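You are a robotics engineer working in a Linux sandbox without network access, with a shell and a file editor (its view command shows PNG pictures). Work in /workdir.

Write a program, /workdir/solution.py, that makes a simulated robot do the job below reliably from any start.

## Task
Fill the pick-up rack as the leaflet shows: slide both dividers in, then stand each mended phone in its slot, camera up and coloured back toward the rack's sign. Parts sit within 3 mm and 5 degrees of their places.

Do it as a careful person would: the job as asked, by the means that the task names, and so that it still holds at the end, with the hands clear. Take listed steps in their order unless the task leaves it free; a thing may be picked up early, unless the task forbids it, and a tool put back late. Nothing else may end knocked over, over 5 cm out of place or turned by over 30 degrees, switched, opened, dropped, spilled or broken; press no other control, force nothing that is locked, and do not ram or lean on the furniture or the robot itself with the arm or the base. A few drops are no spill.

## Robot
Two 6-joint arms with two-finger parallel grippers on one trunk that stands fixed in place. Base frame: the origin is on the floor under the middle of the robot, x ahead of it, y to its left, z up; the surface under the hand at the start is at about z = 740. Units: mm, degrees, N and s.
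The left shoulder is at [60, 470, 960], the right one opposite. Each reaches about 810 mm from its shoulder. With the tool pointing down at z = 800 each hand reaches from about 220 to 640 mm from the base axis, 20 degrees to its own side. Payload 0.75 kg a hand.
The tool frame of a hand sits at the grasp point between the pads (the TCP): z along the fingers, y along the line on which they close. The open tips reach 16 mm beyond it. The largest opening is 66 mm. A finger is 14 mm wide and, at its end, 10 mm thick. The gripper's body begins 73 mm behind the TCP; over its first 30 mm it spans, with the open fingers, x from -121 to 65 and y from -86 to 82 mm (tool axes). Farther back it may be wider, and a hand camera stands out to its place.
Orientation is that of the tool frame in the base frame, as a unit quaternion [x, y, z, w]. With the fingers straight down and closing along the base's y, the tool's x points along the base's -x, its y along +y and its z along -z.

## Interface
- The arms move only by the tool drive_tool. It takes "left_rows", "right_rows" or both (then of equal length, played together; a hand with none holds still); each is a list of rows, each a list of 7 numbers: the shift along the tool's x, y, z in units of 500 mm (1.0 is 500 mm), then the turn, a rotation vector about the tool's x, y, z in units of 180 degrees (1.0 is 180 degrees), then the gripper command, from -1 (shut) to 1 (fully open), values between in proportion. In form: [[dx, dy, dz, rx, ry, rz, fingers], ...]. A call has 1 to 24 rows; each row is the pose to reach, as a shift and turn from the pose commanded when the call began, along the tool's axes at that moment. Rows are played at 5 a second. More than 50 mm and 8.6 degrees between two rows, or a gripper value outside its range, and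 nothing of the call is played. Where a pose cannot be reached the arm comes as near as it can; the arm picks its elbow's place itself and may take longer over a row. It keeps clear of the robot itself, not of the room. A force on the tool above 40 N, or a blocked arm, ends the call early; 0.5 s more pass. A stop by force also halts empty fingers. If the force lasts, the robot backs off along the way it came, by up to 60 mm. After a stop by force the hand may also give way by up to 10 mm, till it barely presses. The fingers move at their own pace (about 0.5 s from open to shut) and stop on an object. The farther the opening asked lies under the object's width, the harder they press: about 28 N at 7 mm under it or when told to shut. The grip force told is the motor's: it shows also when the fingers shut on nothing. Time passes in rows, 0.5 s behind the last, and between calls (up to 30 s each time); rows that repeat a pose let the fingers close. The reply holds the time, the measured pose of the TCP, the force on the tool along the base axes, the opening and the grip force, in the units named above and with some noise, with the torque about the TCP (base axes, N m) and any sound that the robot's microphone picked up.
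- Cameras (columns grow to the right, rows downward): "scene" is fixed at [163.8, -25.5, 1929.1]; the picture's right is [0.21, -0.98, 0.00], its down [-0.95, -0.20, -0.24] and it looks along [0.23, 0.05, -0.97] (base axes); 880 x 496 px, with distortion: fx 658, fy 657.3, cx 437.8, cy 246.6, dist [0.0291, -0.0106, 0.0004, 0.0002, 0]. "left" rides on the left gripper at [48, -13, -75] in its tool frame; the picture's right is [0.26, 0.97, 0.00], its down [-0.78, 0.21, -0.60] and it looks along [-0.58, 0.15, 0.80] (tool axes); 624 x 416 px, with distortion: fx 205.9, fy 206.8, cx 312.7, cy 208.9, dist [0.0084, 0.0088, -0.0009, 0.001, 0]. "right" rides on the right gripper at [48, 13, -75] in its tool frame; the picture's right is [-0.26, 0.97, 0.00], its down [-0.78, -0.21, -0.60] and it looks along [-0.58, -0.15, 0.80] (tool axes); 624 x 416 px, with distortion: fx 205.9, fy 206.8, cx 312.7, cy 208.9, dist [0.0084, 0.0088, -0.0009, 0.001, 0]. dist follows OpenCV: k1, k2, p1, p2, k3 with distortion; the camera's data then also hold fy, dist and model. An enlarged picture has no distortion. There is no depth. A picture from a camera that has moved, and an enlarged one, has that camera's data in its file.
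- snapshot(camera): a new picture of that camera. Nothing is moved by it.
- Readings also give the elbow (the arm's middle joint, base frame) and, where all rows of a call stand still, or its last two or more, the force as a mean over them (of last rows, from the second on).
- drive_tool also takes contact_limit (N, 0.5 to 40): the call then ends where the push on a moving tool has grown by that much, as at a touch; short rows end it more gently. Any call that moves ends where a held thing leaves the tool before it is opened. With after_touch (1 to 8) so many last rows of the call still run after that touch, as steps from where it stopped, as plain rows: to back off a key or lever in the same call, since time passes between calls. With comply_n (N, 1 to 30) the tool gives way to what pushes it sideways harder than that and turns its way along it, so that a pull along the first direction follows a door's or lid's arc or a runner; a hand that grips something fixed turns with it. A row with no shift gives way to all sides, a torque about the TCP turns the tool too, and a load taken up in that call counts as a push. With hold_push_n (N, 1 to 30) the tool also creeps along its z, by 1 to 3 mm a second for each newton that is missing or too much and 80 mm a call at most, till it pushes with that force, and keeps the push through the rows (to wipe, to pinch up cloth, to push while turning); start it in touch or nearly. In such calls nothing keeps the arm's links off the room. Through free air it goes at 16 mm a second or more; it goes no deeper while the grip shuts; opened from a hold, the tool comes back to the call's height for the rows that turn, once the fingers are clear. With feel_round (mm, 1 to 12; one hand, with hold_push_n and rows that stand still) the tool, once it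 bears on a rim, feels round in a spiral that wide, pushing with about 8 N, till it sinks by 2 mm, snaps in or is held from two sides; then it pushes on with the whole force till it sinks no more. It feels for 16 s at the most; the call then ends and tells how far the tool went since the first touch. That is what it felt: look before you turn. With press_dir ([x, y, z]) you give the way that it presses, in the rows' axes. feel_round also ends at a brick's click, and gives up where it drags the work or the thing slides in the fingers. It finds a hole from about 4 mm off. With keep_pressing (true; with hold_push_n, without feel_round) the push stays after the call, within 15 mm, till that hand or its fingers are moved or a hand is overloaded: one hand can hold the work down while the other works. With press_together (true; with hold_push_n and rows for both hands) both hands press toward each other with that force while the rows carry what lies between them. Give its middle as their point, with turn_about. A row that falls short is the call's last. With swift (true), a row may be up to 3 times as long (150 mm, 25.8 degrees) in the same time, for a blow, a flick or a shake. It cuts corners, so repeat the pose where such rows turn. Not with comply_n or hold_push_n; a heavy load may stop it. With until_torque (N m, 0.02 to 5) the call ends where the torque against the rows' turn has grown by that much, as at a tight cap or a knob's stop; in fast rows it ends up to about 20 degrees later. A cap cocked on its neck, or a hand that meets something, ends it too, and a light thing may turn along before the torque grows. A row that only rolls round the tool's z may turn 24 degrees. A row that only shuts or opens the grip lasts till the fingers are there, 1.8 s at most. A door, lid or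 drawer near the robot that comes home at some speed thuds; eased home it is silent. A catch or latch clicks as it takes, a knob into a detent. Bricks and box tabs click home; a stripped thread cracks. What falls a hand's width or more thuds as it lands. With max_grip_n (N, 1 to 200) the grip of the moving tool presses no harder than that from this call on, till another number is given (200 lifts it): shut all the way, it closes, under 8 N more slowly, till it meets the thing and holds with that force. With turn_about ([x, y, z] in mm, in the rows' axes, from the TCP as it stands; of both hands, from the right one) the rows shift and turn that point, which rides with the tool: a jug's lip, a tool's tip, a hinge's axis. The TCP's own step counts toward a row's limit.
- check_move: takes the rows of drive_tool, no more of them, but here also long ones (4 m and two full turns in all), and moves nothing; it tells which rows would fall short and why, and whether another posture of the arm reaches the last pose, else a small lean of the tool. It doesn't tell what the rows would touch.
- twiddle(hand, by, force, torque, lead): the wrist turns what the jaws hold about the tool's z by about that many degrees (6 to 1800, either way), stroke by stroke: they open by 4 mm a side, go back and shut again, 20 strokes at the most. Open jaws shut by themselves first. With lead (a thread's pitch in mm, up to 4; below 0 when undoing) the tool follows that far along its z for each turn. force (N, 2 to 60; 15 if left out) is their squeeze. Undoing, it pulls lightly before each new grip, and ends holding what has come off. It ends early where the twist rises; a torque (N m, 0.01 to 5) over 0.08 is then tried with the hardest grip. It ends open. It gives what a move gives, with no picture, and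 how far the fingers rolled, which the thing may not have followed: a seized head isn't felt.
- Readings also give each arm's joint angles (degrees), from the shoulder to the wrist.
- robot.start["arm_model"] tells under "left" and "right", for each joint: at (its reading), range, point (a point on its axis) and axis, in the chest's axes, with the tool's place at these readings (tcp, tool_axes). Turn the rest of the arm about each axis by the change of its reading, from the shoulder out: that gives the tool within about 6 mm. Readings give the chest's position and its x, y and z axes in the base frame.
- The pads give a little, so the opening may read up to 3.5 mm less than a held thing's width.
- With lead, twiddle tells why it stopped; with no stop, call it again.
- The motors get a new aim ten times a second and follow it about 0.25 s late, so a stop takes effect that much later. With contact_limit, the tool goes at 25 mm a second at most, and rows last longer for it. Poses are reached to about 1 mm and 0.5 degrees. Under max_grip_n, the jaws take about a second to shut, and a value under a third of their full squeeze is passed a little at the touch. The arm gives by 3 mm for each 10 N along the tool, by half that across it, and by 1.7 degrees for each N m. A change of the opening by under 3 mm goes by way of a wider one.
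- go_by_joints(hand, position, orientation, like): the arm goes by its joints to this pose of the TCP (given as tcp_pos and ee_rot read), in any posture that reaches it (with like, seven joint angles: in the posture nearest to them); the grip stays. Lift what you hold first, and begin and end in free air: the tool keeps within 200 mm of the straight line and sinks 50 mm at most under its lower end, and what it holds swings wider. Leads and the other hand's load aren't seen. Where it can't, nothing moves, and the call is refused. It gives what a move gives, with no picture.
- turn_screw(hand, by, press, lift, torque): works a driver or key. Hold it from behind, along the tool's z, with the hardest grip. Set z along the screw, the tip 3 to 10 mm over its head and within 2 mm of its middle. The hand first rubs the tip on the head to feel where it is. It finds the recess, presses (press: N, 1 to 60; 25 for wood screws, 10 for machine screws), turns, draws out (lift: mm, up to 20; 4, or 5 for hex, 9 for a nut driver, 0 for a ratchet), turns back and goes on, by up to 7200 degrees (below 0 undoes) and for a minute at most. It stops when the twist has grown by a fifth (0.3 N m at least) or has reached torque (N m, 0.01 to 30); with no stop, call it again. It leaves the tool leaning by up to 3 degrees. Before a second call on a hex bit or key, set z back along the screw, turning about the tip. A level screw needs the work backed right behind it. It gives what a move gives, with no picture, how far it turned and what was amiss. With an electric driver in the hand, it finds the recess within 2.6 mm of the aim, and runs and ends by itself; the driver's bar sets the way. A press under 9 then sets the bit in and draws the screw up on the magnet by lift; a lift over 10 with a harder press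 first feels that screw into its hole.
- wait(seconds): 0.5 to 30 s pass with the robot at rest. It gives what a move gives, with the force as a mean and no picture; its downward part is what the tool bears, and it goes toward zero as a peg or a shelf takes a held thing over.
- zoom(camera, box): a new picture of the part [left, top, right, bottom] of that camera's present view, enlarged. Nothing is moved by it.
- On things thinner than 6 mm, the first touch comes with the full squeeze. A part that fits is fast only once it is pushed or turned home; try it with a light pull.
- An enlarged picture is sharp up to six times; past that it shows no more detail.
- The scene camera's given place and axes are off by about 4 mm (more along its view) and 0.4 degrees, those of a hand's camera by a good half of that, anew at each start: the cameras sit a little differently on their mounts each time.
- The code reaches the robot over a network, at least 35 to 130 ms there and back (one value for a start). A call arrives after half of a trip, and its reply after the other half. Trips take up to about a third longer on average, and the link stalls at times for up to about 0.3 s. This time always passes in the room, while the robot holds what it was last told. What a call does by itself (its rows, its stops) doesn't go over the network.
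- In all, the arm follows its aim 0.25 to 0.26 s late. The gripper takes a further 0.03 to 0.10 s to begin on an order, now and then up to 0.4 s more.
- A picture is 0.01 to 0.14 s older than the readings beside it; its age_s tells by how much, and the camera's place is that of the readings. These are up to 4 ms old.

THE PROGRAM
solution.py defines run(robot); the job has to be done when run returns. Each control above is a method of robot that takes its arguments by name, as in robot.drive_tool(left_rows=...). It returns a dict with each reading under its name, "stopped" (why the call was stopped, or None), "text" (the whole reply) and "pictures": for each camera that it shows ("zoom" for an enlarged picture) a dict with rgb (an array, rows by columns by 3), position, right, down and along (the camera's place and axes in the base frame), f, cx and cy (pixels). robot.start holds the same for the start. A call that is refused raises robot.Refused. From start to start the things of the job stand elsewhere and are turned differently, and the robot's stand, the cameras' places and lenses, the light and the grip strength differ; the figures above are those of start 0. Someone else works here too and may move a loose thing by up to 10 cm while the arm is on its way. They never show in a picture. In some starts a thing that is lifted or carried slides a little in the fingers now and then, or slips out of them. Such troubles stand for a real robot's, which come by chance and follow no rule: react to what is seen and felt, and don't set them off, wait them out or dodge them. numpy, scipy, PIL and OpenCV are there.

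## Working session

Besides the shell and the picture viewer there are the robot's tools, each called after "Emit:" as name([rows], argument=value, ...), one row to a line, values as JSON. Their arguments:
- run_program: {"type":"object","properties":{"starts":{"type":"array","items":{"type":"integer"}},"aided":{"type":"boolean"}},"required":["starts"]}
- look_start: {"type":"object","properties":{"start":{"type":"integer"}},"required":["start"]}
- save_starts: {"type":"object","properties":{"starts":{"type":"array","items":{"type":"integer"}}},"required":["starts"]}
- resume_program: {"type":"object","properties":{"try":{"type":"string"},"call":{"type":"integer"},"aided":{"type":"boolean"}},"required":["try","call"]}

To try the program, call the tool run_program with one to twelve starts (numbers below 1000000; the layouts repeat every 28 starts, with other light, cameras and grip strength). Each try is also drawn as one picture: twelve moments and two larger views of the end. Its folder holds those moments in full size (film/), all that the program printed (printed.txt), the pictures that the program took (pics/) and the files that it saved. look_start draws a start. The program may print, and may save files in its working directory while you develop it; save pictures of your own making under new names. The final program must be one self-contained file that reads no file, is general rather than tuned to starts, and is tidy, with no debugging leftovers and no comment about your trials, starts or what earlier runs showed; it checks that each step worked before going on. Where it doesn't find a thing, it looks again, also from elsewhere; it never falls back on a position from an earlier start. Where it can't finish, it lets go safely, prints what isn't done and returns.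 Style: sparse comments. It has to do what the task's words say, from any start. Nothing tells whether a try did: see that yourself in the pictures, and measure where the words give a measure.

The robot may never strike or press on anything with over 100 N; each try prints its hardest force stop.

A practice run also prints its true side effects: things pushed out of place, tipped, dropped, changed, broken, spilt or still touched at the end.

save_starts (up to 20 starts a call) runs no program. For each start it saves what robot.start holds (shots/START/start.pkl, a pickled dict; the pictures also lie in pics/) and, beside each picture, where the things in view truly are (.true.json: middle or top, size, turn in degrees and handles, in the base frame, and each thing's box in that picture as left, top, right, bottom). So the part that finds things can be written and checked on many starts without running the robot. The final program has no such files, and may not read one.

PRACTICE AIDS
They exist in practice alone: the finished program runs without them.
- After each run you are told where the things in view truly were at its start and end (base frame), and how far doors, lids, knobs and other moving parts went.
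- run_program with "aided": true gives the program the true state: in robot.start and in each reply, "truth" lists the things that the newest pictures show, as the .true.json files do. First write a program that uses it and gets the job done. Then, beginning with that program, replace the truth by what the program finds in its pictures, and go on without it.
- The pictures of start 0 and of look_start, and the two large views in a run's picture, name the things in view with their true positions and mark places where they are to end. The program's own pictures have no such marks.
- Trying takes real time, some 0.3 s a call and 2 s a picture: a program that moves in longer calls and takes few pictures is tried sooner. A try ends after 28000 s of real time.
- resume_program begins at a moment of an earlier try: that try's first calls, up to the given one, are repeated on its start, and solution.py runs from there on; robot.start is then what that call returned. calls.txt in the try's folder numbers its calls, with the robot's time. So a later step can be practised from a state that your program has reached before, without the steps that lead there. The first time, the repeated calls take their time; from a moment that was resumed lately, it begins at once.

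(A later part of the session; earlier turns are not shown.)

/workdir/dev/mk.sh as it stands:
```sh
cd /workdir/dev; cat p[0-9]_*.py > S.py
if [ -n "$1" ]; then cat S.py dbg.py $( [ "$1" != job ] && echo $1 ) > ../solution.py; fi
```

```bash
cd /workdir/dev; head -c 29000 p9_job.py
```

```text
# ---------------------------------------------------------------- the hands' skills

PARK = {"left": pose(rz(45) @ ry(180), (290, 700, 1030)), "right": pose(rz(-45) @ ry(180), (290, -700, 1030))}


class Hands:
    def __init__(self, robot):
        self.rig = Rig(robot)
        self.bench = Bench(self.rig)
        self.left, self.right = self.arms = self.rig.left, self.rig.right
        self.rack, self.rng = self.bench.rack, np.random.default_rng(0)

    def other(self, arm):
        return self.left if arm is self.right else self.right

    def go(self, arm, T, floor=TABLE + 40):
        world = self.bench.world([self.other(arm)], floor=floor)
        x, y = self.bench.edge
        over_table = Solid([box(x + 90, 640, y + 120, 480, 0, 1000)])
        for speed in 0.8 if arm.load else 1, 0.4, 0.3:
            if not self.rig.drive(arm, find_path(world, arm, arm.joints(T), over_table, self.rng), speed):
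                if arm.adrift and arm_gap(world, arm, arm.q, arm.width, arm.grasp, arm.load) > 10:
                    self.rig.anchor(arm)
                return
            if arm.q[2] > 65:
                break
        raise Trouble(f"the {arm.side} arm was stopped on its way")

    def park(self, arm, floor=TABLE + 40):
        """Out of the way; a load stays over the table."""
        T = arm.tool(np.array([48 if arm is self.right else -48, 18, 78, 0, 84, arm.q[5]])) if arm.load else PARK[arm.side]
        if apart(arm.tool(), T)[0] > 50:
            self.go(arm, T, floor)

    def viewpoint(self, arm, target, distance, wanted):
        """A roomy place to look at a point from; wanted gives a cost for the joint angles and the camera's place."""
        turn = Rotation.from_euler("ZYZ", self.rng.uniform([-180, 125, -180], [180, 180, 180], (800, 3)), True)
        C = np.array([pose(R) for R in turn.as_matrix()]) @ arm.lens
        C[:, :3, 3] = target - C[:, :3, :3] @ unit(np.array([0, -0.46, 1])) * distance
        q = arm.joints(C @ inv(arm.lens))
        cost = strain(q) + duration(q, arm.q) / 30 + wanted(q, C[:, :3, 3])
        world = self.bench.world([self.other(arm)])
        for k in np.argsort(cost)[:np.isfinite(cost).sum()]:
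            if arm_gap(world, arm, q[k], OPEN) > 45:
                return arm.tool(q[k])
        raise Trouble(f"no place for the {arm.side} camera to look from")

    def look(self, arm, thing, least=0.55):
        """Measures a thing at rest with a hand's camera."""
        here = SimpleNamespace(camera=arm.side, q=arm.q, T=arm.tool() @ arm.lens)
        slack = np.linalg.norm(self.rig.calibration.doubt(here)[3:])
        view = self.bench.zoom(arm.side, apply(thing.pose, thing.hull_points), 18 + 9 * slack)
        fit = self.bench.measure(thing, view)
        if fit.quality < least:
            raise Trouble(f"the {thing.name} is not where it was")
        self.bench.note(thing, view, fit)

    def fit_lens(self, arm):
        """The camera's true place on the hand, from how it sees the fingers."""
        fingers = np.vstack([TIPS * [1, 0, 9], TIPS * [1, 1.6, -1]])
        view = self.rig.zoom(arm.side, apply(arm.tool(), fingers))
        view.blockers = []
        return fit_outline(view, fingers_solid(arm.width), inv(arm.mount), np.diag([2] * 3 + [0.05] * 3),
                           COLOURS["finger"])

    def calibrate(self, arm, thing, distance):
        """Looks at one thing from five different postures."""
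        lenses, visited, failures = [], [], 0

        def novelty(q, eye):
            if not visited:
                return abs(q[:, 3:] - [0, 80, 0]).sum(1) / 50
            return -np.linalg.norm((q[:, None] - visited) / [20, 20, 30, 30, 15, 80], axis=2).min(1).clip(0, 4)

        self.park(self.other(arm))
        self.rig.grip(arm, OPEN)
        while len(visited) - failures < 5:
            self.go(arm, self.viewpoint(arm, thing.points().mean(0), distance, novelty))
            visited.append(arm.q)
            if len(lenses) < 3:
                lenses.append(self.fit_lens(arm))
                best = max(lenses, key=lambda fit: fit.quality)
                arm.lens = inv(best.M) if best.quality > 0.5 else arm.mount
            try:
                self.look(arm, thing, 0.66 - 0.03 * failures)
            except Trouble:
                failures += 1
                if failures > 3:
                    raise

    def inspect_load(self, arm):
        """Measures how the load lies in the fingers."""
        thing, grasp = arm.load, arm.grasp
        view = self.bench.zoom(arm.side, apply(arm.load_pose(), thing.hull_points), 30)
        roll, fits = 3.5 if grasp.width > 20 else 0.6, []
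        for slide in 1, 3:
            root = spread((grasp.G @ PADS, [2.5 * slide, 0.5, 2 * slide, roll, 3 * slide, 0.6]))
            fits.append(self.bench.fit(thing, view, view.T @ inv(arm.lens) @ inv(grasp.G), root))
            if fits[0].quality > 0.7:
                break
        fit = fits[-1] if fits[-1].quality > fits[0].quality + 0.04 else fits[0]
        if fit.quality > 0.45:
            arm.grasp = grasp._replace(G=inv(arm.lens @ fit.M))
            thing.pose = arm.load_pose()
        return view, fit

    def close_on(self, arm, thing, grasp, look):
        """From the standoff: looks again, moves in and shuts the fingers."""
        clear, wide = overlap(thing.solid, grasp), grasp.width > 20
        tips = TIPS * [1, grasp.opening / OPEN, 1]
        self.rig.line(arm, thing.pose @ grasp.G @ shift(z=-clear - 10))
        look()
        T = thing.pose @ grasp.G

        def miss(back, tolerance):
            return abs((apply(shift(z=back) @ inv(T) @ arm.tool(), tips) - tips) / tolerance).max()

        self.rig.settle(arm, T @ shift(z=-clear), lambda: miss(clear, [4, 1.3 if wide else 2.5, 4]),
                        T @ shift(z=-clear - 12))
        try:
            spare = np.clip(bite(grasp.G) - 6, 1.2, 4) if wide else 3
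            if not self.rig.settle(arm, T, lambda: miss(0, [6, 2.5, spare]), speed=0.25, free=False, tries=3):
                raise Trouble(f"the fingers do not get round the {thing.name}")
            G = inv(thing.pose) @ arm.tool()
            self.rig.grip(arm, 0)
            if not arm.holds(grasp):
                raise Trouble(f"the fingers did not get the {thing.name}")
        except Trouble:
            thing.misses.append(T)
            self.let_go(arm, grasp.opening, clear + 25)
            raise
        arm.load, arm.grasp = thing, grasp._replace(G=squared(G))
        thing.seat = None
        thing.expect(arm.load_pose())

    def let_go(self, arm, opening, distance):
        arm.load = None
        self.rig.grip(arm, opening)
        self.rig.line(arm, arm.tool() @ shift(z=-distance), 0.4, free=False)

    def meeting(self, giver, taker, grasp):
        """A pose of the load over the table that both hands reach with ease, or None."""
        middle = np.array([self.bench.edge[0] + 200, 0, 880])
        P = np.array([pose(R) for R in Rotation.random(3000, self.rng).as_matrix()])
        P[:, :3, 3] = middle + self.rng.uniform([-70, -120, 0], [90, 160, 170], (3000, 3))
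        world = self.bench.world()
        for scale in 1, 0.5, 0:
            q = [arm.joints(np.array([P @ G, P @ G @ shift(z=-STANDOFF)]))
                 for arm, G in ((giver, giver.grasp.G), (taker, grasp.G))]
            cost = strain(q[0]).max(0) + strain(q[1]).max(0) + duration(q[0][0], giver.q) / 12
            cost += np.linalg.norm((P[:, :3, 3] - middle) / [70, 150, 50], axis=1)
            best = np.argsort(cost)[:80]
            gap = np.minimum(arm_gap(world, giver, q[0][:, best], OPEN, giver.grasp, giver.load),
                             arm_gap(world, taker, q[1][:, best], OPEN)).min(0)
            a, b = (bone_points(arm.bones(angles[0, best])) for arm, angles in zip((giver, taker), q))
            gap = np.minimum(gap, np.linalg.norm(a[:, :, None] - b[:, None], axis=3).min((1, 2)) - 2 * BONE)
            cost = cost[best] + np.where(gap > 20, np.clip(50 - gap, 0, 50) / 8, np.inf)
            P = P[best[np.argsort(cost)[:min(10, np.isfinite(cost).sum())]]]
            if not len(P) or not scale:
                return P[0] if len(P) else None
            steps = self.rng.normal(size=(60, 6)) * scale * [25, 25, 25, 10, 10, 10]
            P = np.concatenate([P] + [P @ twist(step) for step in steps])


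# ---------------------------------------------------------------- the job


def entry(thing):
    """How far over its seat a thing is just clear of the rack."""
    if thing.solid is DIVIDER:
        return STEPS[0] - GROOVE_FLOOR
    row = SLOT_Y.index(thing.place[1, 3])
    return STEPS[row] - SLOT_FLOORS[row]


class Job(Hands):
    def final_costs(self, thing, grasps, least=1.5):
        """What it costs the right hand to seat a thing with each of these grasps."""
        world = self.bench.world(but=[thing], floor=TABLE)
        seated = self.rack.pose @ thing.place @ np.array([grasp.G for grasp in grasps])
        T = np.array([seated, shift(z=entry(thing) + 6) @ seated, seated @ shift(z=-35)])
        cost = strain(self.right.joints(T)).max(0)
        for k in np.flatnonzero(np.isfinite(cost)):
            gap = hand_gap(world, T[:, k], grasps[k].width + 8, 4).min()
            cost[k] += max(7 - gap, 0) if gap > least else np.inf
        return cost

    def choose_grasp(self, thing, keep=None):
        """The arm and grasp that make for the easiest way from where a thing lies to its place."""
        divider = thing.solid is DIVIDER
        grasps = DIVIDER_GRASPS if divider else top_grasps(thing.pose)
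        to_go = None if divider else costs_to_go(self.final_costs(thing, FINALS))
        T = thing.pose @ np.array([grasp.G for grasp in grasps]).reshape(-1, 4, 4)
        options = []
        for arm in [self.right] if divider else self.arms:
            q = arm.joints(np.array([T, T @ shift(z=-STANDOFF)]))
            cost = strain(q).max(0) + [grasp.cost for grasp in grasps]
            cost += self.final_costs(thing, grasps) if divider else (to_go[arm.side] + TAKE_COSTS).min()
            for miss in thing.misses:
                cost += 6 * np.exp(-np.linalg.norm((T - miss)[:, :3, 2:] * [60, 1], axis=(1, 2)) / 15)
            if keep:
                cost += np.minimum(abs(q[0] - keep[1]).max(1) / 6, 6) if arm is keep[0] else 6
            options += [(cost[k], arm, grasps[k], q[:, k]) for k in np.flatnonzero(np.isfinite(cost))]
        world, best = self.bench.world(but=[thing], floor=TABLE - 30), (np.inf, None, None)
        for cost, arm, grasp, q in sorted(options, key=lambda option: option[0])[:300]:
            if cost >= best[0]:
                break
            gap = arm_gap(world, arm, q, grasp.opening).min()
            cost += max(8 - gap, 0) / 1.5 if gap > 0.5 else np.inf
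            if not divider and cost < best[0]:
                rest = to_go[arm.side] - (to_go[arm.side] + TAKE_COSTS).min()
                cost += (meeting_costs(grasp, cost + rest + TAKE_COSTS < best[0]) + rest).min()
            if cost < best[0]:
                best = cost, arm, grasp
        if best[0] == np.inf:
            raise Trouble(f"no way to take the {thing.name} to its place")
        return best[1:]

    def view_divider(self, thing):
        """Tells its high end from its low end, from the side."""
        others = [apply(inv(thing.pose), t.pose[:3, 3]) for t in self.bench.resting(thing) if t.solid is DIVIDER]
        sides = [-np.sign(p[0]) for p in others if np.linalg.norm(p) < 70] or [1, -1]

        def wanted(q, eye):
            return 20 * np.clip(0.6 - np.max([s * unit(apply(inv(thing.pose), eye))[:, 0] for s in sides], 0), 0, 1)

        self.park(self.left)
        self.go(self.right, self.viewpoint(self.right, thing.points().mean(0), 240, wanted))
        view = self.bench.zoom("right", thing.points(), 30)
        root = np.diag([3, 5, 2, 0.5, 2, 1.5])
        fit = max((self.bench.fit(thing, view, thing.pose @ pose(rz(flip)), root) for flip in (0, 180)),
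                  key=lambda fit: fit.quality)
        if fit.quality < 0.55:
            raise Trouble(f"the {thing.name} is not where it was")
        thing.mark = None
        self.bench.note(thing, view, fit)

    def pick(self, thing):
        if thing.solid is DIVIDER:
            self.view_divider(thing)
        keep = None
        for _ in range(4):
            arm, grasp = self.choose_grasp(thing, keep)
            T = thing.pose @ grasp.G @ shift(z=-STANDOFF)
            distance, angle = apart(arm.tool(), T)
            if keep and distance < 25 and angle < 15:
                break
            self.park(self.other(arm))
            self.rig.grip(arm, grasp.opening)
            self.go(arm, T)
            self.look(arm, thing)
            keep = arm, arm.joints(thing.pose @ grasp.G)
        else:
            raise Trouble(f"no steady view of the {thing.name}")
        self.close_on(arm, thing, grasp, lambda: self.look(arm, thing, 0.5))
        self.rig.line(arm, shift(z=45) @ arm.tool(), 0.4, free=False)
        self.inspect_load(arm)

    def hand_over(self, giver):
        taker, thing = self.other(giver), giver.load
        self.park(taker)
        for _ in range(3):
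            to_go = costs_to_go(self.final_costs(thing, FINALS))[giver.side]
            cost = meeting_costs(giver.grasp, np.isfinite(to_go)) + to_go
            plans = ((TAKES[k], self.meeting(giver, taker, TAKES[k])) for k in np.argsort(cost)[:8] if cost[k] < np.inf)
            grasp, P = next((plan for plan in plans if plan[1] is not None), (None, None))
            if grasp is None:
                raise Trouble(f"no way to pass the {thing.name} on")
            planned = giver.grasp.G
            self.go(giver, P @ planned)
            view, fit = self.inspect_load(giver)
            if apart(planned, giver.grasp.G)[0] < 8:
                break
        thing.expect(giver.load_pose())
        self.bench.note(thing, view, fit)
        thing.doubt = np.array([3, 3, 1.5, 2, 2, 3.0])
        self.rig.grip(taker, grasp.opening)
        self.go(taker, thing.pose @ grasp.G @ shift(z=-STANDOFF))
        self.look(taker, thing, 0.45)
        self.close_on(taker, thing, grasp, lambda: self.look(taker, thing, 0.45))
        self.let_go(giver, giver.grasp.opening, STANDOFF)
        self.inspect_load(taker)

    def over(self, thing, height):
        return shift(z=height) @ self.rack.pose @ thing.place @ self.right.grasp.G

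    def foot_error(self, thing, height):
        """How far the two ends of the load's foot are from this height over their seat, in the rack's axes."""
        foot = np.array([[0, -52, 0], [0, 52, 0]] if thing.solid is DIVIDER else [[-22, -62.5, 0], [22, -62.5, 0]])
        return apply(inv(self.rack.pose) @ self.right.load_pose(), foot) - apply(thing.place, foot) - [0, 0, height]

    def sight(self):
        self.inspect_load(self.right)
        self.look(self.right, self.rack, 0.45)

    def insert(self, thing):
        arm, rim = self.right, entry(thing)
        self.park(self.left)
        self.go(arm, self.over(thing, rim + 25))
        self.sight()
        if self.final_costs(thing, [arm.grasp], -2)[0] == np.inf:
            arm.grasp = arm.grasp._replace(final=False)
            return
        tolerance = [1.0, 1.6, 3] if thing.solid is DIVIDER else [2, 1.1, 3]
        self.rig.settle(arm, self.over(thing, rim + 6), lambda: abs(self.foot_error(thing, rim + 6) / tolerance).max(),
                        self.over(thing, rim + 18), 0.3)
        for height in rim - 12, rim / 3, 4:
            self.rig.line(arm, self.over(thing, height), 0.25, free=False)
            if self.foot_error(thing, height)[:, 2].mean() > 7:
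                self.rig.line(arm, self.over(thing, rim + 25), 0.3, free=False)
                raise Trouble(f"the {thing.name} does not go in")
        self.seat(thing)

    def seat(self, thing):
        """Sets the load down in the middle of its slot, lets go and measures how it stands."""
        arm, phone = self.right, thing.solid is PHONE

        def miss(height):
            return abs(self.foot_error(thing, height).mean(0) / ([0.9, 1.3, 3] if phone else [3, 1.6, 3])).max()

        for attempt in range(4):
            self.sight()
            if attempt and miss(0) < 1 + 0.3 * attempt:
                break
            self.rig.settle(arm, self.over(thing, 4), lambda: miss(4), self.over(thing, 14), 0.25, free=False)
            self.rig.line(arm, self.over(thing, -2), 0.2, free=False)
        if self.foot_error(thing, 0)[:, 2].mean() > 6:
            self.rig.line(arm, self.over(thing, entry(thing) + 25), 0.3, free=False)
            raise Trouble(f"the {thing.name} does not go home")
        thing.seat = inv(self.rack.pose) @ arm.load_pose()
        thing.expect(arm.load_pose())
        self.let_go(arm, self.release_opening(thing, arm.grasp), 45)
        self.look(arm, self.rack, 0.45)
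        self.check(thing)

    def release_opening(self, thing, grasp):
        world, T = self.bench.world(but=[thing], floor=TABLE), thing.pose @ grasp.G
        openings = np.minimum(grasp.width + np.array([10, 14, 18]), OPEN)
        return max(o for o in openings if o == openings[0] or hand_gap(world, T, o, 0) > 4)

    def check(self, thing):
        """Measures how a thing stands in the rack, which the right hand's camera has just measured."""
        standing = shift(*(thing.seat - thing.place)[:2, 3]) @ thing.place
        view = self.bench.zoom("right", apply(self.rack.pose @ standing, thing.hull_points), 18)
        foot = shift(y=-62.5) if thing.solid is PHONE else np.eye(4)
        play = [3, 0.4, 1, 1.5, 1.2, 0.25] if thing.solid is PHONE else [0.5, 2, 0.7, 0.4, 0.8, 0.4]
        fit = self.bench.fit(thing, view, self.rack.pose @ standing, spread((foot, play)))
        if fit.quality < 0.42:
            thing.seat = None
            raise Trouble(f"the {thing.name} does not stand in its slot")
        thing.expect(view.T @ fit.M)
        thing.seat = inv(self.rack.pose) @ thing.pose

    def straighten(self, thing):
        """Takes hold of a thing in its slot and sets it down again."""
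        arm, grasps = self.right, DIVIDER_GRASPS if thing.solid is DIVIDER else TAKES[len(RELAYS):]
        cost = self.final_costs(thing, grasps) + [grasp.cost for grasp in grasps]
        if cost.min() == np.inf:
            raise Trouble(f"no room to take the {thing.name} again")
        grasp = grasps[np.argmin(cost + duration(arm.joints(thing.pose @ np.array([g.G for g in grasps])), arm.q) / 4)]
        grasp = grasp._replace(opening=self.release_opening(thing, grasp))
        self.park(self.left)
        self.rig.grip(arm, grasp.opening)
        self.go(arm, thing.pose @ grasp.G @ shift(z=-50))
        self.close_on(arm, thing, grasp, lambda: (self.look(arm, self.rack, 0.45), self.check(thing)))
        self.rig.line(arm, shift(z=5) @ arm.tool(), 0.25, free=False)
        self.seat(thing)

    def place(self, thing):
        """Does whatever is left to do, from wherever the thing is."""
        again = 0
        for _ in range(12):
            holder = next((arm for arm in self.arms if arm.load is thing), None)
            if holder is self.right and holder.grasp.final:
                self.insert(thing)
            elif holder:
                self.hand_over(holder)
            elif thing.pose is None:
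                self.search(thing)
            elif thing.seat is None:
                self.pick(thing)
            elif thing.in_place(2.2 + 0.2 * again, 3.5):
                return
            else:
                again += 1
                self.straighten(thing)
        raise Trouble(f"the {thing.name} does not come to its place")

    def search(self, thing):
        raise Trouble(f"the {thing.name} is not to be seen")

    def recover(self):
        """Gets the hands clear and looks at everything anew."""
        for arm in sorted(self.arms, key=lambda arm: arm.load is not None):
            if not arm.load and arm_gap(self.bench.world([self.other(arm)]), arm, arm.q, arm.width) < 15:
                self.let_go(arm, min(max(arm.opening, arm.width + 10, 18), OPEN), 50)
            self.park(arm)
        self.bench.survey()
        if self.rack.pose is None:
            self.search(self.rack)

    def persist(self, step, *things):
        for attempt in range(7):
            try:
                if attempt:
                    self.recover()
                return step(*things)
            except Trouble as trouble:
                if attempt == 6:
                    raise
                print(f"Trying again: {trouble}.")

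    def calibrate_right(self):
        if self.rack.pose is None:
            self.search(self.rack)
        self.calibrate(self.right, self.rack, 300)

    def calibrate_left(self):
        bright = [t for t in self.bench.resting() if t.solid is PHONE and t.colour != "black"]
        if not bright:
            raise Trouble("no phone is to be seen")
        self.calibrate(self.left, min(bright, key=lambda t: np.linalg.norm(t.pose[:2, 3] - [400, 250])), 210)

    def prepare(self):
        for arm in self.right, self.left:
            self.park(arm, TABLE + 120)
        self.bench.survey()

    def final_check(self):
        def overhead(q, eye):
            return np.linalg.norm(eye[:, :2] - self.rack.pose[:2, 3], axis=1) / 40

        self.go(self.right, self.viewpoint(self.right, self.rack.pose[:3, 3] + [0, 0, 90], 290, overhead))
        self.look(self.right, self.rack, 0.45)
        for thing in self.bench.dividers + self.bench.phones:
            if thing.seat is not None:
                self.check(thing)

    def work(self):
        for step in self.prepare, self.calibrate_right, self.calibrate_left:
            self.persist(step)
        for _ in range(2):
            for group in [self.bench.dividers] + self.bench.rows:
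                for thing in sorted(group, key=self.reach, reverse=True):
                    if not thing.in_place(2.7, 4.5):
                        self.persist(self.place, thing)
            self.persist(self.final_check)
            if all(thing.in_place(2.7, 4.5) for thing in self.bench.dividers + self.bench.phones):
                break

    def reach(self, thing):
        return np.linalg.norm((self.rack.pose @ thing.place)[:2, 3] - SHOULDER["right"][:2])

    def leave(self):
        for arm in self.arms:
            try:
                self.park(arm)
            except Trouble as trouble:
                print(f"Not parked: {trouble}.")


def run(robot):
    job = Job(robot)
    try:
        job.work()
    except Trouble as trouble:
        print(f"Giving up: {trouble}.")
    job.leave()
    undone = [thing.name for thing in job.bench.dividers + job.bench.phones if not thing.in_place()]
    print("Not in place: " + ", ".join(undone) + "." if undone else "The rack is filled.")
```

```bash
cd /workdir/dev; cat p4_vision.py p5_scene.py; sh mk.sh job; ls /workdir
```

```text
# ---------------------------------------------------------------- fitting solids to pictures

DRAWS = np.random.default_rng(0).normal(size=(2500, 6))


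def tone(rgb):
    """Two colour differences and the brightness, all logarithmic."""
    r, g, b = np.moveaxis(np.log(np.asarray(rgb, np.float32) + 12), -1, 0)
    return np.stack([(r - g) * 0.707, (r + g - 2 * b) * 0.408, (r + g + b) / 3], -1)


def unlike(tones, reference, shade=0.45):
    """How far tones lie from a reference tone. On strong colours hue counts most and shade least."""
    strength = np.hypot(*reference[:2])
    light = (tones[..., 2] - reference[2]) / (0.35 + 0.9 * strength)
    light = np.maximum(light, -shade * light)
    if strength < 0.13:
        return np.sqrt((((tones - reference)[..., :2] / 0.1) ** 2).sum(-1) + light ** 2)
    a, b = reference[:2] / strength
    along = np.maximum(tones[..., 0] * a + tones[..., 1] * b, 0)
    hue = (tones[..., 1] * a - tones[..., 0] * b) / (0.045 + 0.16 * along)
    return np.sqrt(hue ** 2 + (np.log((along + 0.06) / (strength + 0.06)) / 0.5) ** 2 + light ** 2)


class View:
    """A picture without distortion. Poses called M are in the camera's frame."""

    def __init__(self, picture, gain=np.float32(1)):
        self.f, self.c = picture["f"], np.array([picture["cx"], picture["cy"]])
        U, _, V = np.linalg.svd(np.c_[picture["right"], picture["down"], picture["along"]])
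        self.told = self.T = pose(U @ V, picture["position"])
        self.image = np.minimum(picture["rgb"].astype(np.float32) * gain, 255 * gain.min())
        self.size = np.array(self.image.shape[1::-1])
        self.blockers, self.camera, self.q = [], None, None

    def project(self, points):
        return self.pixels(apply(inv(self.T), points))

    def pixels(self, P):
        return self.c + self.f * P[..., :2] / np.maximum(P[..., 2:], 1e-3)

    def rays(self, u):
        return np.concatenate([(u - self.c) / self.f, np.ones(u.shape[:-1] + (1,))], -1)

    def inside(self, u, margin):
        return ((u >= margin) & (u <= self.size - 1 - margin)).all(-1)

    def sample(self, u, image=None):
        u = u.astype(np.float32)
        return cv2.remap(self.image if image is None else image, u[..., 0], u[..., 1], cv2.INTER_LINEAR,
                         borderMode=cv2.BORDER_REPLICATE)

    def hidden(self, P):
        out = np.zeros(P.shape[:-1], bool)
        for solid, M in self.blockers:
            out |= hit(solid, M, P)[0] < 1
        return out

    def edge_points(self, solid, M, spacing):
        """Visible points on edges: on the solid, in the picture, their normals there, and which are outline."""
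        E = solid.edges
        facing = ((E[:, 2:4] * (inv(M)[:3, 3] - E[:, :1])).sum(-1) > 0) & ~mirrors(solid, M, E[:, 2:4])
        rim = facing.sum(1) == 1
        shown = rim | (facing.all(1) & ((E[:, 2] * E[:, 3]).sum(1) < 0.8))
        inner = np.where(rim[:, None], -np.where(facing[:, :1], E[:, 3], E[:, 2]), unit(E[:, 4] - E[:, 0]))[shown]
        E, rim = E[shown], rim[shown]
        length = np.linalg.norm(self.pixels(apply(M, E[:, 0])) - self.pixels(apply(M, E[:, 1])), axis=1)
        ends = np.r_[0, np.cumsum(np.clip(length / spacing, 1e-3, 80))]
        at = np.arange(0.5, ends[-1])
        i = np.searchsorted(ends, at) - 1
        X = E[i, 0] + ((at - ends[i]) / np.diff(ends)[i])[:, None] * (E[i, 1] - E[i, 0])
        P = apply(M, X)
        u = self.pixels(P)
        keep = (P[:, 2] > 20) & self.inside(u, 4) & ~self.hidden(P)
        if len(solid.pieces) > 1:
            keep &= hit(solid, M, P)[0] > 1 - 0.6 / np.linalg.norm(P, axis=1)
        along = unit(self.pixels(apply(M, X + 0.1 * unit(E[i, 1] - E[i, 0]))) - u)
        n = np.c_[-along[:, 1], along[:, 0]]
        inward = self.pixels(apply(M, X + 0.1 * inner[i])) - u
        n[(n * inward).sum(1) > 0] *= -1
        return X[keep], u[keep], n[keep], rim[i][keep]

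    def profiles(self, u, n, offsets, blur):
        image = cv2.GaussianBlur(self.image, (0, 0), blur)
        line = u[:, None] + offsets[:, None] * n[:, None]
        side = np.c_[n[:, 1], -n[:, 0]][:, None]
        return sum(self.sample(line + k * side, image) for k in (-2, 0, 2)) / 3

    def slopes(self, M, X, n):
        """Pixels that edge points move along their normals, for each mm and degree of the solid."""
        P = apply(M, X)
        z = P[:, 2:]
        g = self.f * np.c_[n / z, -(n * P[:, :2]).sum(1, keepdims=True) / z ** 2] @ M[:3, :3]
        return np.c_[g, np.radians(np.cross(X, g))]

    def colour_of(self, solid, M):
        X = solid.points[np.random.default_rng(0).integers(len(solid.points), size=(400, 3))].mean(1)
        P = apply(M, X)
        u = self.pixels(P)
        u = u[self.inside(u, 0) & ~self.hidden(P) & ~mirrors(solid, M, solid.planes[hit(solid, M, P)[1], :3])]
        return np.median(self.sample(u[None])[0], 0) if len(u) else np.zeros(3)


def mirrors(solid, M, normals):
    """A phone's screen seen at a slant shows only its surroundings."""
    return (normals[..., 2] < -0.99) & (solid is PHONE and unit(inv(M)[:3, 3])[2] > -0.6)


def hit(solid, M, rays):
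    back = inv(M)
    depth, face = solid.cast(back[:3, 3], rays.reshape(-1, 3) @ back[:3, :3].T)
    return depth.reshape(rays.shape[:-1]), face.reshape(rays.shape[:-1])


class Edges:
    """Points on a solid's edges, with a score for each offset at which the edge might truly lie."""

    def __init__(self, view, X, u, n, scores, step):
        self.view, self.X, self.u, self.n, self.scores, self.step = view, X, u, n, scores, step
        self.reach = scores.shape[1] // 2

    def search(self, M, root):
        """The best pose out of many drawn from the spread root."""
        J = self.view.slopes(M, self.X, self.n) @ root / self.step
        rows = np.arange(len(J))
        centre, spread = np.zeros(6), np.eye(6) * 1.2
        for _ in range(6):
            blur = np.clip(0.15 * np.sqrt(((J @ spread) ** 2).sum(1).mean()), 0.7, 3)
            scores = np.pad(gaussian_filter1d(self.scores.clip(0) ** 2, blur, axis=1) * blur, ((0, 0), (1, 1)))
            trial = centre + DRAWS @ spread.T
            at = np.clip(np.rint(trial @ J.T).astype(int) + self.reach + 1, 0, scores.shape[1] - 1)
            best = trial[np.argsort(0.001 * (trial ** 2).sum(1) - scores[rows, at].mean(1))[:40]]
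            centre, spread = best[:10].mean(0), np.linalg.cholesky(np.cov(best.T) * 1.5 + 1e-4 * np.eye(6))
        return M @ twist(root @ best[0])

    def settle(self, M, guess, root, wide):
        a, b, c = self.scores[:, :-2], self.scores[:, 1:-1], self.scores[:, 2:]
        weight = np.where((b > a) & (b >= c) & (b > 0.25), b, 0) ** 3
        place = np.arange(1 - self.reach, self.reach) + np.clip((a - c) / np.minimum(a - 2 * b + c, -1e-6), -1, 1) / 2
        prior = np.linalg.inv(root @ root.T)
        for sigma in np.geomspace(wide, 0.8, 8) * self.step:
            now = ((self.view.pixels(apply(M, self.X)) - self.u) * self.n).sum(1)
            error = place * self.step - now[:, None]
            w = weight * np.exp(-0.5 * (error / sigma) ** 2)
            total = w.sum(1)
            self.found = total / (total + 0.05)
            J = self.view.slopes(M, self.X, self.n)
            trust = self.found / (2 * self.step) ** 2
            self.information = J.T @ (J * trust[:, None])
            pull = J.T @ (trust * (w * error).sum(1) / (total + 1e-9)) - prior @ untwist(inv(guess) @ M)
            M = M @ twist(np.linalg.solve(self.information + prior, pull))
        return M


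def outline_edges(view, solid, M, colour, step, reach):
    X, u, n, rim = view.edge_points(solid, M, 6)
    if rim.sum() < 12:
        return None
    beside = view.rays(u[:, None] + np.array([-2.5, 2.5])[:, None] * step * n[:, None])
    keep = rim | ((hit(solid, M, beside)[1] >= 0).all(1) & (len(solid.pieces) == 1))
    X, u, n, rim = X[keep], u[keep], n[keep], rim[keep]
    real = view.profiles(u, n, np.arange(-reach - 3, reach + 4) * step, 0.6 * step)
    far = unlike(tone(real), tone(colour))
    within, beyond = (far[:, :-6] + far[:, 1:-5]) / 2, (far[:, 5:-1] + far[:, 6:]) / 2
    brighter = real[:, 4:-2].sum(2) > real[:, 2:-4].sum(2)
    fitting = np.where(rim[:, None],
                       0.7 + 0.7 * (beyond - within) / (beyond + within + 0.3) - 0.15 * np.clip(within - 1.5, 0, 3),
                       0.95 - 0.25 * np.clip(np.maximum(within, beyond) - 1.5, 0, 3) - 0.35 * brighter)
    change = np.linalg.norm(real[:, 4:-2] - real[:, 2:-4], axis=2)
    level = real[:, 3:-3].mean(2).min(1, keepdims=True) * 0.05 + 4
    peak = change / maximum_filter1d(change + 1e-3, 5, axis=1)
    scores = peak * change / (change + level) * gaussian_filter1d(fitting.clip(0.2, 1), 1.0, axis=1)
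    return Edges(view, X, u, n, scores, step)


def face_shades(solid):
    normal, offset = solid.planes[:, :3], -solid.planes[:, 3]
    outer = ((abs(normal[:, 0]) > 0.99) & (offset > 128)) | ((abs(normal[:, 1]) > 0.99) & (offset > 57))
    _, first, kind = np.unique(np.c_[np.round(normal * 2.4) + 0.0, outer], axis=0, return_index=True,
                               return_inverse=True)
    up = normal[first, 2]
    return kind.ravel(), np.where(up > 0.85, 1, np.where(up > 0.2, 0.78, np.where(outer[first], 0.66, 0.52)))


RACK_KIND, RACK_SHADE = face_shades(RACK)


def rack_edges(view, M, step, reach, learn):
    """The rack's edges lie close together, so whole rendered profiles are matched."""
    X, u, n, _ = view.edge_points(RACK, M, 7)
    half, none = 4, len(RACK_SHADE)
    rays = view.rays(u[:, None] + np.arange(-3 * half - 1, 3 * half + 2)[:, None] / 3 * step * n[:, None])
    depth, face = hit(RACK, M, rays)
    keep = ~view.hidden(rays[:, ::13] * np.minimum(depth[:, ::13, None], 2000)).any(1)
    if keep.sum() < 20:
        return None
    X, u, n, face = X[keep], u[keep], n[keep], face[keep]
    kind = np.where(face < 0, none, RACK_KIND[face])
    real = view.profiles(u, n, np.arange(-half - reach, half + reach + 1) * step, 0.55 * step)
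    middle, coarse = real[:, reach:reach + 2 * half + 1], kind[:, 1::3]
    colours = np.r_[RACK_SHADE, 0][:, None] ** [1, 1, 1.6] * np.percentile(middle[coarse < none], 80, axis=0)
    for k in range(none * learn):
        pure = (kind[:, :-2:3] == k) & (coarse == k) & (kind[:, 2::3] == k)
        if pure.sum() > 15:
            colours[k] = np.median(middle[pure], 0)
    behind = np.where(coarse[:, :1] == none, real[:, 0], real[:, -1])
    model = np.where((kind == none)[..., None], behind[:, None], colours[kind])
    model = np.diff(gaussian_filter1d(model, 2.4, axis=1, mode="nearest")[:, 1::3], axis=1)
    model *= np.hanning(2 * half + 4)[2:-2, None] ** 0.5
    windows = np.lib.stride_tricks.sliding_window_view(np.diff(real, axis=1), 2 * half, axis=1)
    size = np.sqrt((model ** 2).sum((1, 2)))[:, None]
    scores = np.einsum("nsck,nkc->ns", windows, model) / (size + 3)
    scores /= np.sqrt((windows ** 2).sum((2, 3)) + (0.6 * size) ** 2 + 16)
    keep = size[:, 0] > 7
    return Edges(view, X[keep], u[keep], n[keep], scores[keep], step) if keep.sum() >= 20 else None


Fit = namedtuple("Fit", "M quality information")


def spread(*parts):
    """Root of the sum of spreads, each given as (frame within the solid's frame, six deviations or a root)."""
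    total = np.zeros((6, 6))
    for T, deviations in parts:
        R = T[:3, :3]
        A = np.block([[R, np.radians(np.cross(T[:3, 3], R.T).T)], [np.zeros((3, 3)), R]])
        A = A @ (np.diag(deviations) if np.ndim(deviations) == 1 else deviations)
        total += A @ A.T
    return np.linalg.cholesky(total)


def fit_outline(view, solid, guess, root, colour):
    X, _, n, _ = view.edge_points(solid, guess, 12)
    span = 2.8 * np.sqrt(((view.slopes(guess, X, n) @ root) ** 2).sum(1).max(initial=0))
    first = np.clip(span / 25, 1.5, 3)
    M = guess
    for step, reach in (first, int(np.clip(span / first, 6, 35))), (1.5, 7), (1, 5), (1, 3):
        edges = outline_edges(view, solid, M, colour, step, reach)
        if edges is None:
            return Fit(guess, 0.0, np.zeros((6, 6)))
        if M is guess:
            M = edges.settle(edges.search(M, root), guess, root, 1.5)
        else:
            M = edges.settle(M, guess, root, reach / 2)
        colour = view.colour_of(solid, M) if solid is PHONE else colour
    return Fit(M, edges.found.mean(), edges.information)


def turn_onto_rack(view, M, widest):
    """Turns the camera so that the rack's edges meet those in the picture best."""
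    _, u, n, _ = view.edge_points(RACK, M, 9)
    if len(u) < 20:
        return M
    face = hit(RACK, M, view.rays(u[:, None] + np.array([-4, 4])[:, None] * n[:, None]))[1]
    contrast = np.diff(np.where(face < 0, 0.3, RACK_SHADE[RACK_KIND[face]]))[:, 0]
    grey = np.log(cv2.GaussianBlur(view.image[..., 0], (0, 0), 2.5) + 20)
    slope = np.dstack([cv2.Sobel(grey, cv2.CV_32F, 1, 0), cv2.Sobel(grey, cv2.CV_32F, 0, 1)]) / 8
    slope /= np.linalg.norm(slope, axis=2, keepdims=True) + 0.015
    rays = view.rays(u)
    axis = unit(rays.mean(0))
    across = unit(np.cross([0, 1, 0], axis))
    axes = np.array([across, np.cross(axis, across)])
    steps = np.arange(-widest, widest, max(np.degrees(3 / view.f), widest / 30))
    grid = np.stack(np.meshgrid(steps, steps), -1).reshape(-1, 2)
    best = -np.inf, np.eye(3)
    for roll in np.arange(-int(widest / 1.5), int(widest / 1.5) + 1) * 1.5:
        P = rays @ rot(axis * roll).T
        moves = np.array([view.pixels(P @ rot(a).T) - view.pixels(P @ rot(-a).T) for a in axes]) / 2
        U = view.pixels(P).astype(np.float32) + np.tensordot(grid, moves, 1).astype(np.float32)
        score = (np.einsum("gnk,nk->gn", view.sample(U, slope), n.astype(np.float32)) * view.inside(U, 0)) @ contrast
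        if score.max() > best[0]:
            best = score.max(), rot(grid[score.argmax()] @ axes) @ rot(axis * roll)
    return pose(best[1]) @ M


def fit_rack(view, guess, root, widest=0):
    M = turn_onto_rack(view, guess, widest) if widest else guess
    for step, reach, learn in (2.5, 6, False), (1.6, 5, False), (1, 5, True), (1, 3, True):
        edges = rack_edges(view, M, step, reach, learn)
        if edges is None:
            return Fit(guess, 0.0, np.zeros((6, 6)))
        M = edges.settle(M, guess, root, reach * 0.6)
    return Fit(M, edges.found.mean(), edges.information)


# ---------------------------------------------------------------- searching the table

AREA = box(200, 830, -640, 640, TABLE, TABLE)
CELL, LEVEL = 2.5, TABLE + 15


class TopView:
    """A picture laid flat on the table; rows run along x and columns along y."""

    def __init__(self, view):
        self.view, self.corner = view, AREA[0, :2]
        cells = np.indices(((AREA[-1] - AREA[0])[:2] / CELL).astype(int)).transpose(1, 2, 0)
        self.points = np.dstack([self.corner + cells * CELL, np.full(cells.shape[:2], LEVEL)])
        P = apply(inv(view.T), self.points)
        u = view.pixels(P)
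        self.seen = view.inside(u, 0) & (P[..., 2] > 0) & ~view.hidden(P)
        self.image = view.sample(u, cv2.GaussianBlur(view.image, (0, 0), 0.6))
        self.tones = tone(self.image)

    def white_balance(self):
        """The gains that give the table its usual colour."""
        green = self.seen & (self.tones[..., 0] < -0.08) & (abs(self.tones[..., 1]) < 0.35)
        return (COLOURS["table"] / np.median(self.image[green], 0)).astype(np.float32)

    def likeness(self, name):
        far = unlike(self.tones, tone(COLOURS[name]), 1.2 if name == "white" else 0.45)
        return np.where(self.seen, 1 / (1 + (far / 0.9) ** 2), 0)

    def cells(self, points):
        eye = self.view.T[:3, 3]
        flat = eye + (points - eye) * ((LEVEL - eye[2]) / (points[..., 2:] - eye[2]))
        return (flat[..., :2] - self.corner) / CELL

    def shape(self, points, size=None, origin=(0, 0)):
        hull = cv2.convexHull(np.rint((self.cells(points) - origin)[:, ::-1] * 16).astype(np.int32))
        mask = np.zeros(size or self.seen.shape, np.uint8)
        return cv2.fillConvexPoly(mask, hull, 255, cv2.LINE_AA, 4).astype(np.float32) / 255

    def match(self, likeness, solid, stances, count, near=None):
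        """Poses at which the solid's outline is filled with a colour that its surroundings lack."""
        middle = np.array([480.0, -150.0]) if near is None else near
        centre, low = (middle - self.corner) / CELL, np.zeros(2, int)
        reach = int(abs(self.cells(apply(shift(*middle) @ np.array(stances), solid.points)) - centre).max()) + 5
        if near is not None:
            low = np.maximum(centre - reach - 10, 0).astype(int)
            likeness = likeness[low[0]:low[0] + 2 * reach + 20, low[1]:low[1] + 2 * reach + 20]
        size = [next_fast_len(n + reach, True) for n in likeness.shape]
        spectrum = rfft2(np.float32(likeness), size)
        scores = []
        for stance in stances:
            inner = self.shape(apply(shift(*middle) @ stance, solid.points), (2 * reach + 1,) * 2, centre - reach)
            ring = cv2.dilate(inner, cv2.getStructuringElement(cv2.MORPH_ELLIPSE, (7, 7))) - inner
            kernel = rfft2((inner / inner.sum() - ring / ring.sum())[::-1, ::-1], size)
            scores.append(irfft2(spectrum * kernel, size)[reach:, reach:][:likeness.shape[0], :likeness.shape[1]])
        best, which = np.max(scores, 0), np.argmax(scores, 0)
        if near is not None:
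            best[np.hypot(*(np.indices(best.shape).T + low - centre).T) > 8] = -1
        found = []
        for _ in range(count):
            at = np.unravel_index(best.argmax(), best.shape)
            found.append((best[at], shift(*(self.corner + (low + at) * CELL)) @ stances[which[at]]))
            outline = self.shape(apply(found[-1][1], solid.points), best.shape, low)
            best[cv2.dilate(outline, np.ones((13, 13))) > 0] = -1
        return found


def stances(height, step, span=360, R=np.eye(3)):
    return [pose(rz(yaw) @ R, (0, 0, height)) for yaw in np.arange(0, span, step)]


def face_of(view, M, side=1):
    """One face of a phone at two pixels to the mm, with its y down the rows."""
    y, x = np.mgrid[-60:60.1:0.5, -27:27.1:0.5]
    P = apply(M, np.dstack([x, y, np.full(x.shape, 3.9 * side)]))
    u = view.pixels(P)
    return view.sample(u), view.inside(u, 0) & ~view.hidden(P)


def camera_end(view, M):
    """Above zero where the lenses and the flash lie at the +y end."""
    face, seen = face_of(view, M)
    grey = cv2.GaussianBlur(np.log(face.mean(2) + 25), (0, 0), 1.0)
    marks = np.clip(abs(grey - cv2.GaussianBlur(grey, (0, 0), 5)) - 0.02, 0, 0.25) * seen
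    return np.log((marks[-90:-8, 8:66].mean() + 0.001) / (marks[8:90, -66:-8].mean() + 0.001))


def plainness(view, M, side=1):
    """Near 1 on the smooth middle of a phone, near 0 on print."""
    grey = np.log(face_of(view, M, side)[0][80:160, 14:-14].mean(2) + 25)
    return 1 / (1 + (np.mean(abs(cv2.GaussianBlur(grey, (0, 0), 2) - cv2.GaussianBlur(grey, (0, 0), 8))) / 0.02) ** 2)
dev
pics
runs
shots
solution.py
start0
```

Emit:
run_program(starts=[1,5], aided=true)

```text
start 1: the program ran to its end; ended at 689 s after 665 calls; force stops 0; side effects: wr white is still touched; picture: runs/014_start1/film.png
truly, at the start (base frame, mm): pick-up rack middle [518.0, -257.0, 788.0], turned -64.0 degrees; rack divider middle [318.0, -81.0, 796.0], turned -59.0 degrees; rack divider middle [338.0, -115.0, 796.0], turned -59.0 degrees; white mended phone middle [362.0, 214.0, 755.0], turned -89.0 degrees; blue mended phone middle [608.0, 239.0, 755.0], turned 82.0 degrees; orange mended phone middle [359.0, 34.0, 755.0], turned -90.0 degrees; green mended phone middle [594.0, 60.0, 755.0], turned -97.0 degrees; pink mended phone middle [364.0, 304.0, 755.0], turned -89.0 degrees; black mended phone middle [615.0, 329.0, 755.0], turned 82.0 degrees; red mended phone middle [360.0, 124.0, 755.0], turned 90.0 degrees; yellow mended phone middle [601.0, 150.0, 755.0], turned -97.0 degrees; purple mended phone middle [586.0, -30.0, 755.0], turned -93.0 degrees; divider stand middle [329.0, -99.0, 752.0], turned -59.0 degrees; short phone mat middle [361.0, 169.0, 745.0], turned -91.0 degrees
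truly, at the end (base frame, mm): pick-up rack middle [548.0, -230.0, 788.0], turned -64.0 degrees; rack divider middle [530.0, -192.0, 800.0], turned -64.0 degrees; rack divider middle [566.0, -268.0, 800.0], turned -64.0 degrees; white mended phone middle [358.0, 145.0, 981.0], turned 157.0 degrees; blue mended phone middle [608.0, 239.0, 755.0], turned 82.0 degrees; orange mended phone middle [359.0, 33.0, 755.0], turned -90.0 degrees; green mended phone middle [594.0, 60.0, 755.0], turned -97.0 degrees; pink mended phone middle [364.0, 304.0, 755.0], turned -89.0 degrees; black mended phone middle [615.0, 329.0, 755.0], turned 82.0 degrees; red mended phone middle [360.0, 124.0, 755.0], turned 90.0 degrees; yellow mended phone middle [601.0, 150.0, 755.0], turned -97.0 degrees; purple mended phone middle [586.0, -30.0, 755.0], turned -93.0 degrees; short phone mat middle [361.0, 169.0, 745.0], turned -91.0 degrees; divider stand middle [329.0, -100.0, 752.0], turned -59.0 degrees; long phone mat middle [601.0, 150.0, 745.0], turned -95.0 degrees; charger middle [328.0, 434.0, 750.0], turned -94.0 degrees
truly, parts that move: mailer right front ear turns from 90 (shut) to 0 (open) degrees: -0 at the start, -0 to -0 on the way, -0 at the end; mailer right outer wall turns from 90 (shut) to 0 (open) degrees: -0 at the start, -0 to -0 on the way, -0 at the end; mailer right wall top turns from 90 (shut) to 0 (open) degrees: 0 at the start, 0 to 0 on the way, 0 at the end; mailer right inner wall turns from 90 (shut) to 0 (open) degrees: 0 at the start, 0 to 0 on the way, 0 at the end; mailer front wall turns from 90 (shut) to 0 (open) degrees: 0 at the start, 0 to 0 on the way, 0 at the end
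Trying again: the right divider does not go in.
Trying again: the right divider does not go in.
Trying again: the left divider does not go home.
Trying again: the left divider does not go home.
Trying again: the left divider does not go in.
Trying again: the left divider does not go in.
Trying again: the white phone is not where it was.
Trying again: the white phone is not where it was.
Trying again: the white phone has left the left hand.
Trying again: the fingers did not get the white phone.
Trying again: the white phone is not where it was.
Trying again: the white phone is not where it was.
Giving up: the white phone is not where it was.
Not in place: white phone, blue phone, orange phone, green phone, pink phone, black phone, red phone, yellow phone, purple phone.
calls 665 real 1009 sim 689.0

start 5: the program ran to its end; ended at 355 s after 432 calls; force stops 0; side effects: wr divider is still touched; picture: runs/014_start5/film.png
truly, at the start (base frame, mm): pick-up rack middle [471.0, -333.0, 788.0], turned -56.0 degrees; rack divider middle [351.0, -79.0, 796.0], turned -115.0 degrees; rack divider middle [334.0, -116.0, 796.0], turned -115.0 degrees; white mended phone middle [351.0, 183.0, 755.0], turned -88.0 degrees; blue mended phone middle [513.0, 184.0, 755.0], turned 87.0 degrees; orange mended phone middle [351.0, 3.0, 755.0], turned -89.0 degrees; green mended phone middle [513.0, 4.0, 755.0], turned -92.0 degrees; pink mended phone middle [330.0, 287.0, 755.0], turned 93.0 degrees; black mended phone middle [472.0, 270.0, 755.0], turned 88.0 degrees; red mended phone middle [351.0, 93.0, 755.0], turned 91.0 degrees; yellow mended phone middle [513.0, 94.0, 755.0], turned -92.0 degrees; purple mended phone middle [514.0, -86.0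, 755.0], turned -88.0 degrees; short phone mat middle [351.0, 138.0, 745.0], turned -90.0 degrees; long phone mat middle [513.0, 94.0, 745.0], turned -90.0 degrees; divider stand middle [342.0, -99.0, 752.0], turned -115.0 degrees; charger middle [328.0, 384.0, 750.0], turned -94.0 degrees
truly, at the end (base frame, mm): pick-up rack middle [527.0, -296.0, 788.0], turned -55.0 degrees; rack divider middle [359.0, -131.0, 957.0], turned -30.0 degrees; rack divider middle [552.0, -329.0, 800.0], turned -55.0 degrees; white mended phone middle [351.0, 183.0, 755.0], turned -88.0 degrees; blue mended phone middle [513.0, 184.0, 755.0], turned 87.0 degrees; orange mended phone middle [351.0, 3.0, 755.0], turned -89.0 degrees; green mended phone middle [513.0, 4.0, 755.0], turned -92.0 degrees; pink mended phone middle [330.0, 287.0, 755.0], turned 93.0 degrees; black mended phone middle [472.0, 270.0, 755.0], turned 88.0 degrees; red mended phone middle [351.0, 93.0, 755.0], turned 91.0 degrees; yellow mended phone middle [513.0, 94.0, 755.0], turned -92.0 degrees; purple mended phone middle [514.0, -86.0, 755.0], turned -88.0 degrees; divider stand middle [338.0, -104.0, 752.0], turned -114.0 degrees; mailer right front ear middle [317.0, 655.0, 741.0], turned to -0.0 degrees (shut 90.0, open 0.0); mailer front wall middle [316.0, 775.0, 741.0], turned to 0.0 degrees (shut 90.0, open 0.0); mailer right outer wall middle [405.0, 644.0, 741.0], turned to -0.0 degrees (shut 90.0, open 0.0)
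truly, parts that move: mailer right front ear turns from 90 (shut) to 0 (open) degrees: -0 at the start, -0 to -0 on the way, -0 at the end; mailer front wall turns from 90 (shut) to 0 (open) degrees: 0 at the start, 0 to 0 on the way, 0 at the end; mailer right outer wall turns from 90 (shut) to 0 (open) degrees: -0 at the start, -0 to -0 on the way, -0 at the end; mailer right inner wall turns from 90 (shut) to 0 (open) degrees: 0 at the start, 0 to 0 on the way, 0 at the end
Trying again: the right divider does not go in.
Trying again: the right divider does not go in.
Trying again: the right divider does not go in.
Trying again: the left divider is not to be seen.
Trying again: the left divider does not go in.
Trying again: the left divider does not go in.
Trying again: the left divider does not go in.
Trying again: no way to pass the left divider on.
Trying again: no way to pass the left divider on.
Giving up: no way to pass the left divider on.
Not in place: left divider, white phone, blue phone, orange phone, green phone, pink phone, black phone, red phone, yellow phone, purple phone.
calls 432 real 652 sim 333.8
```

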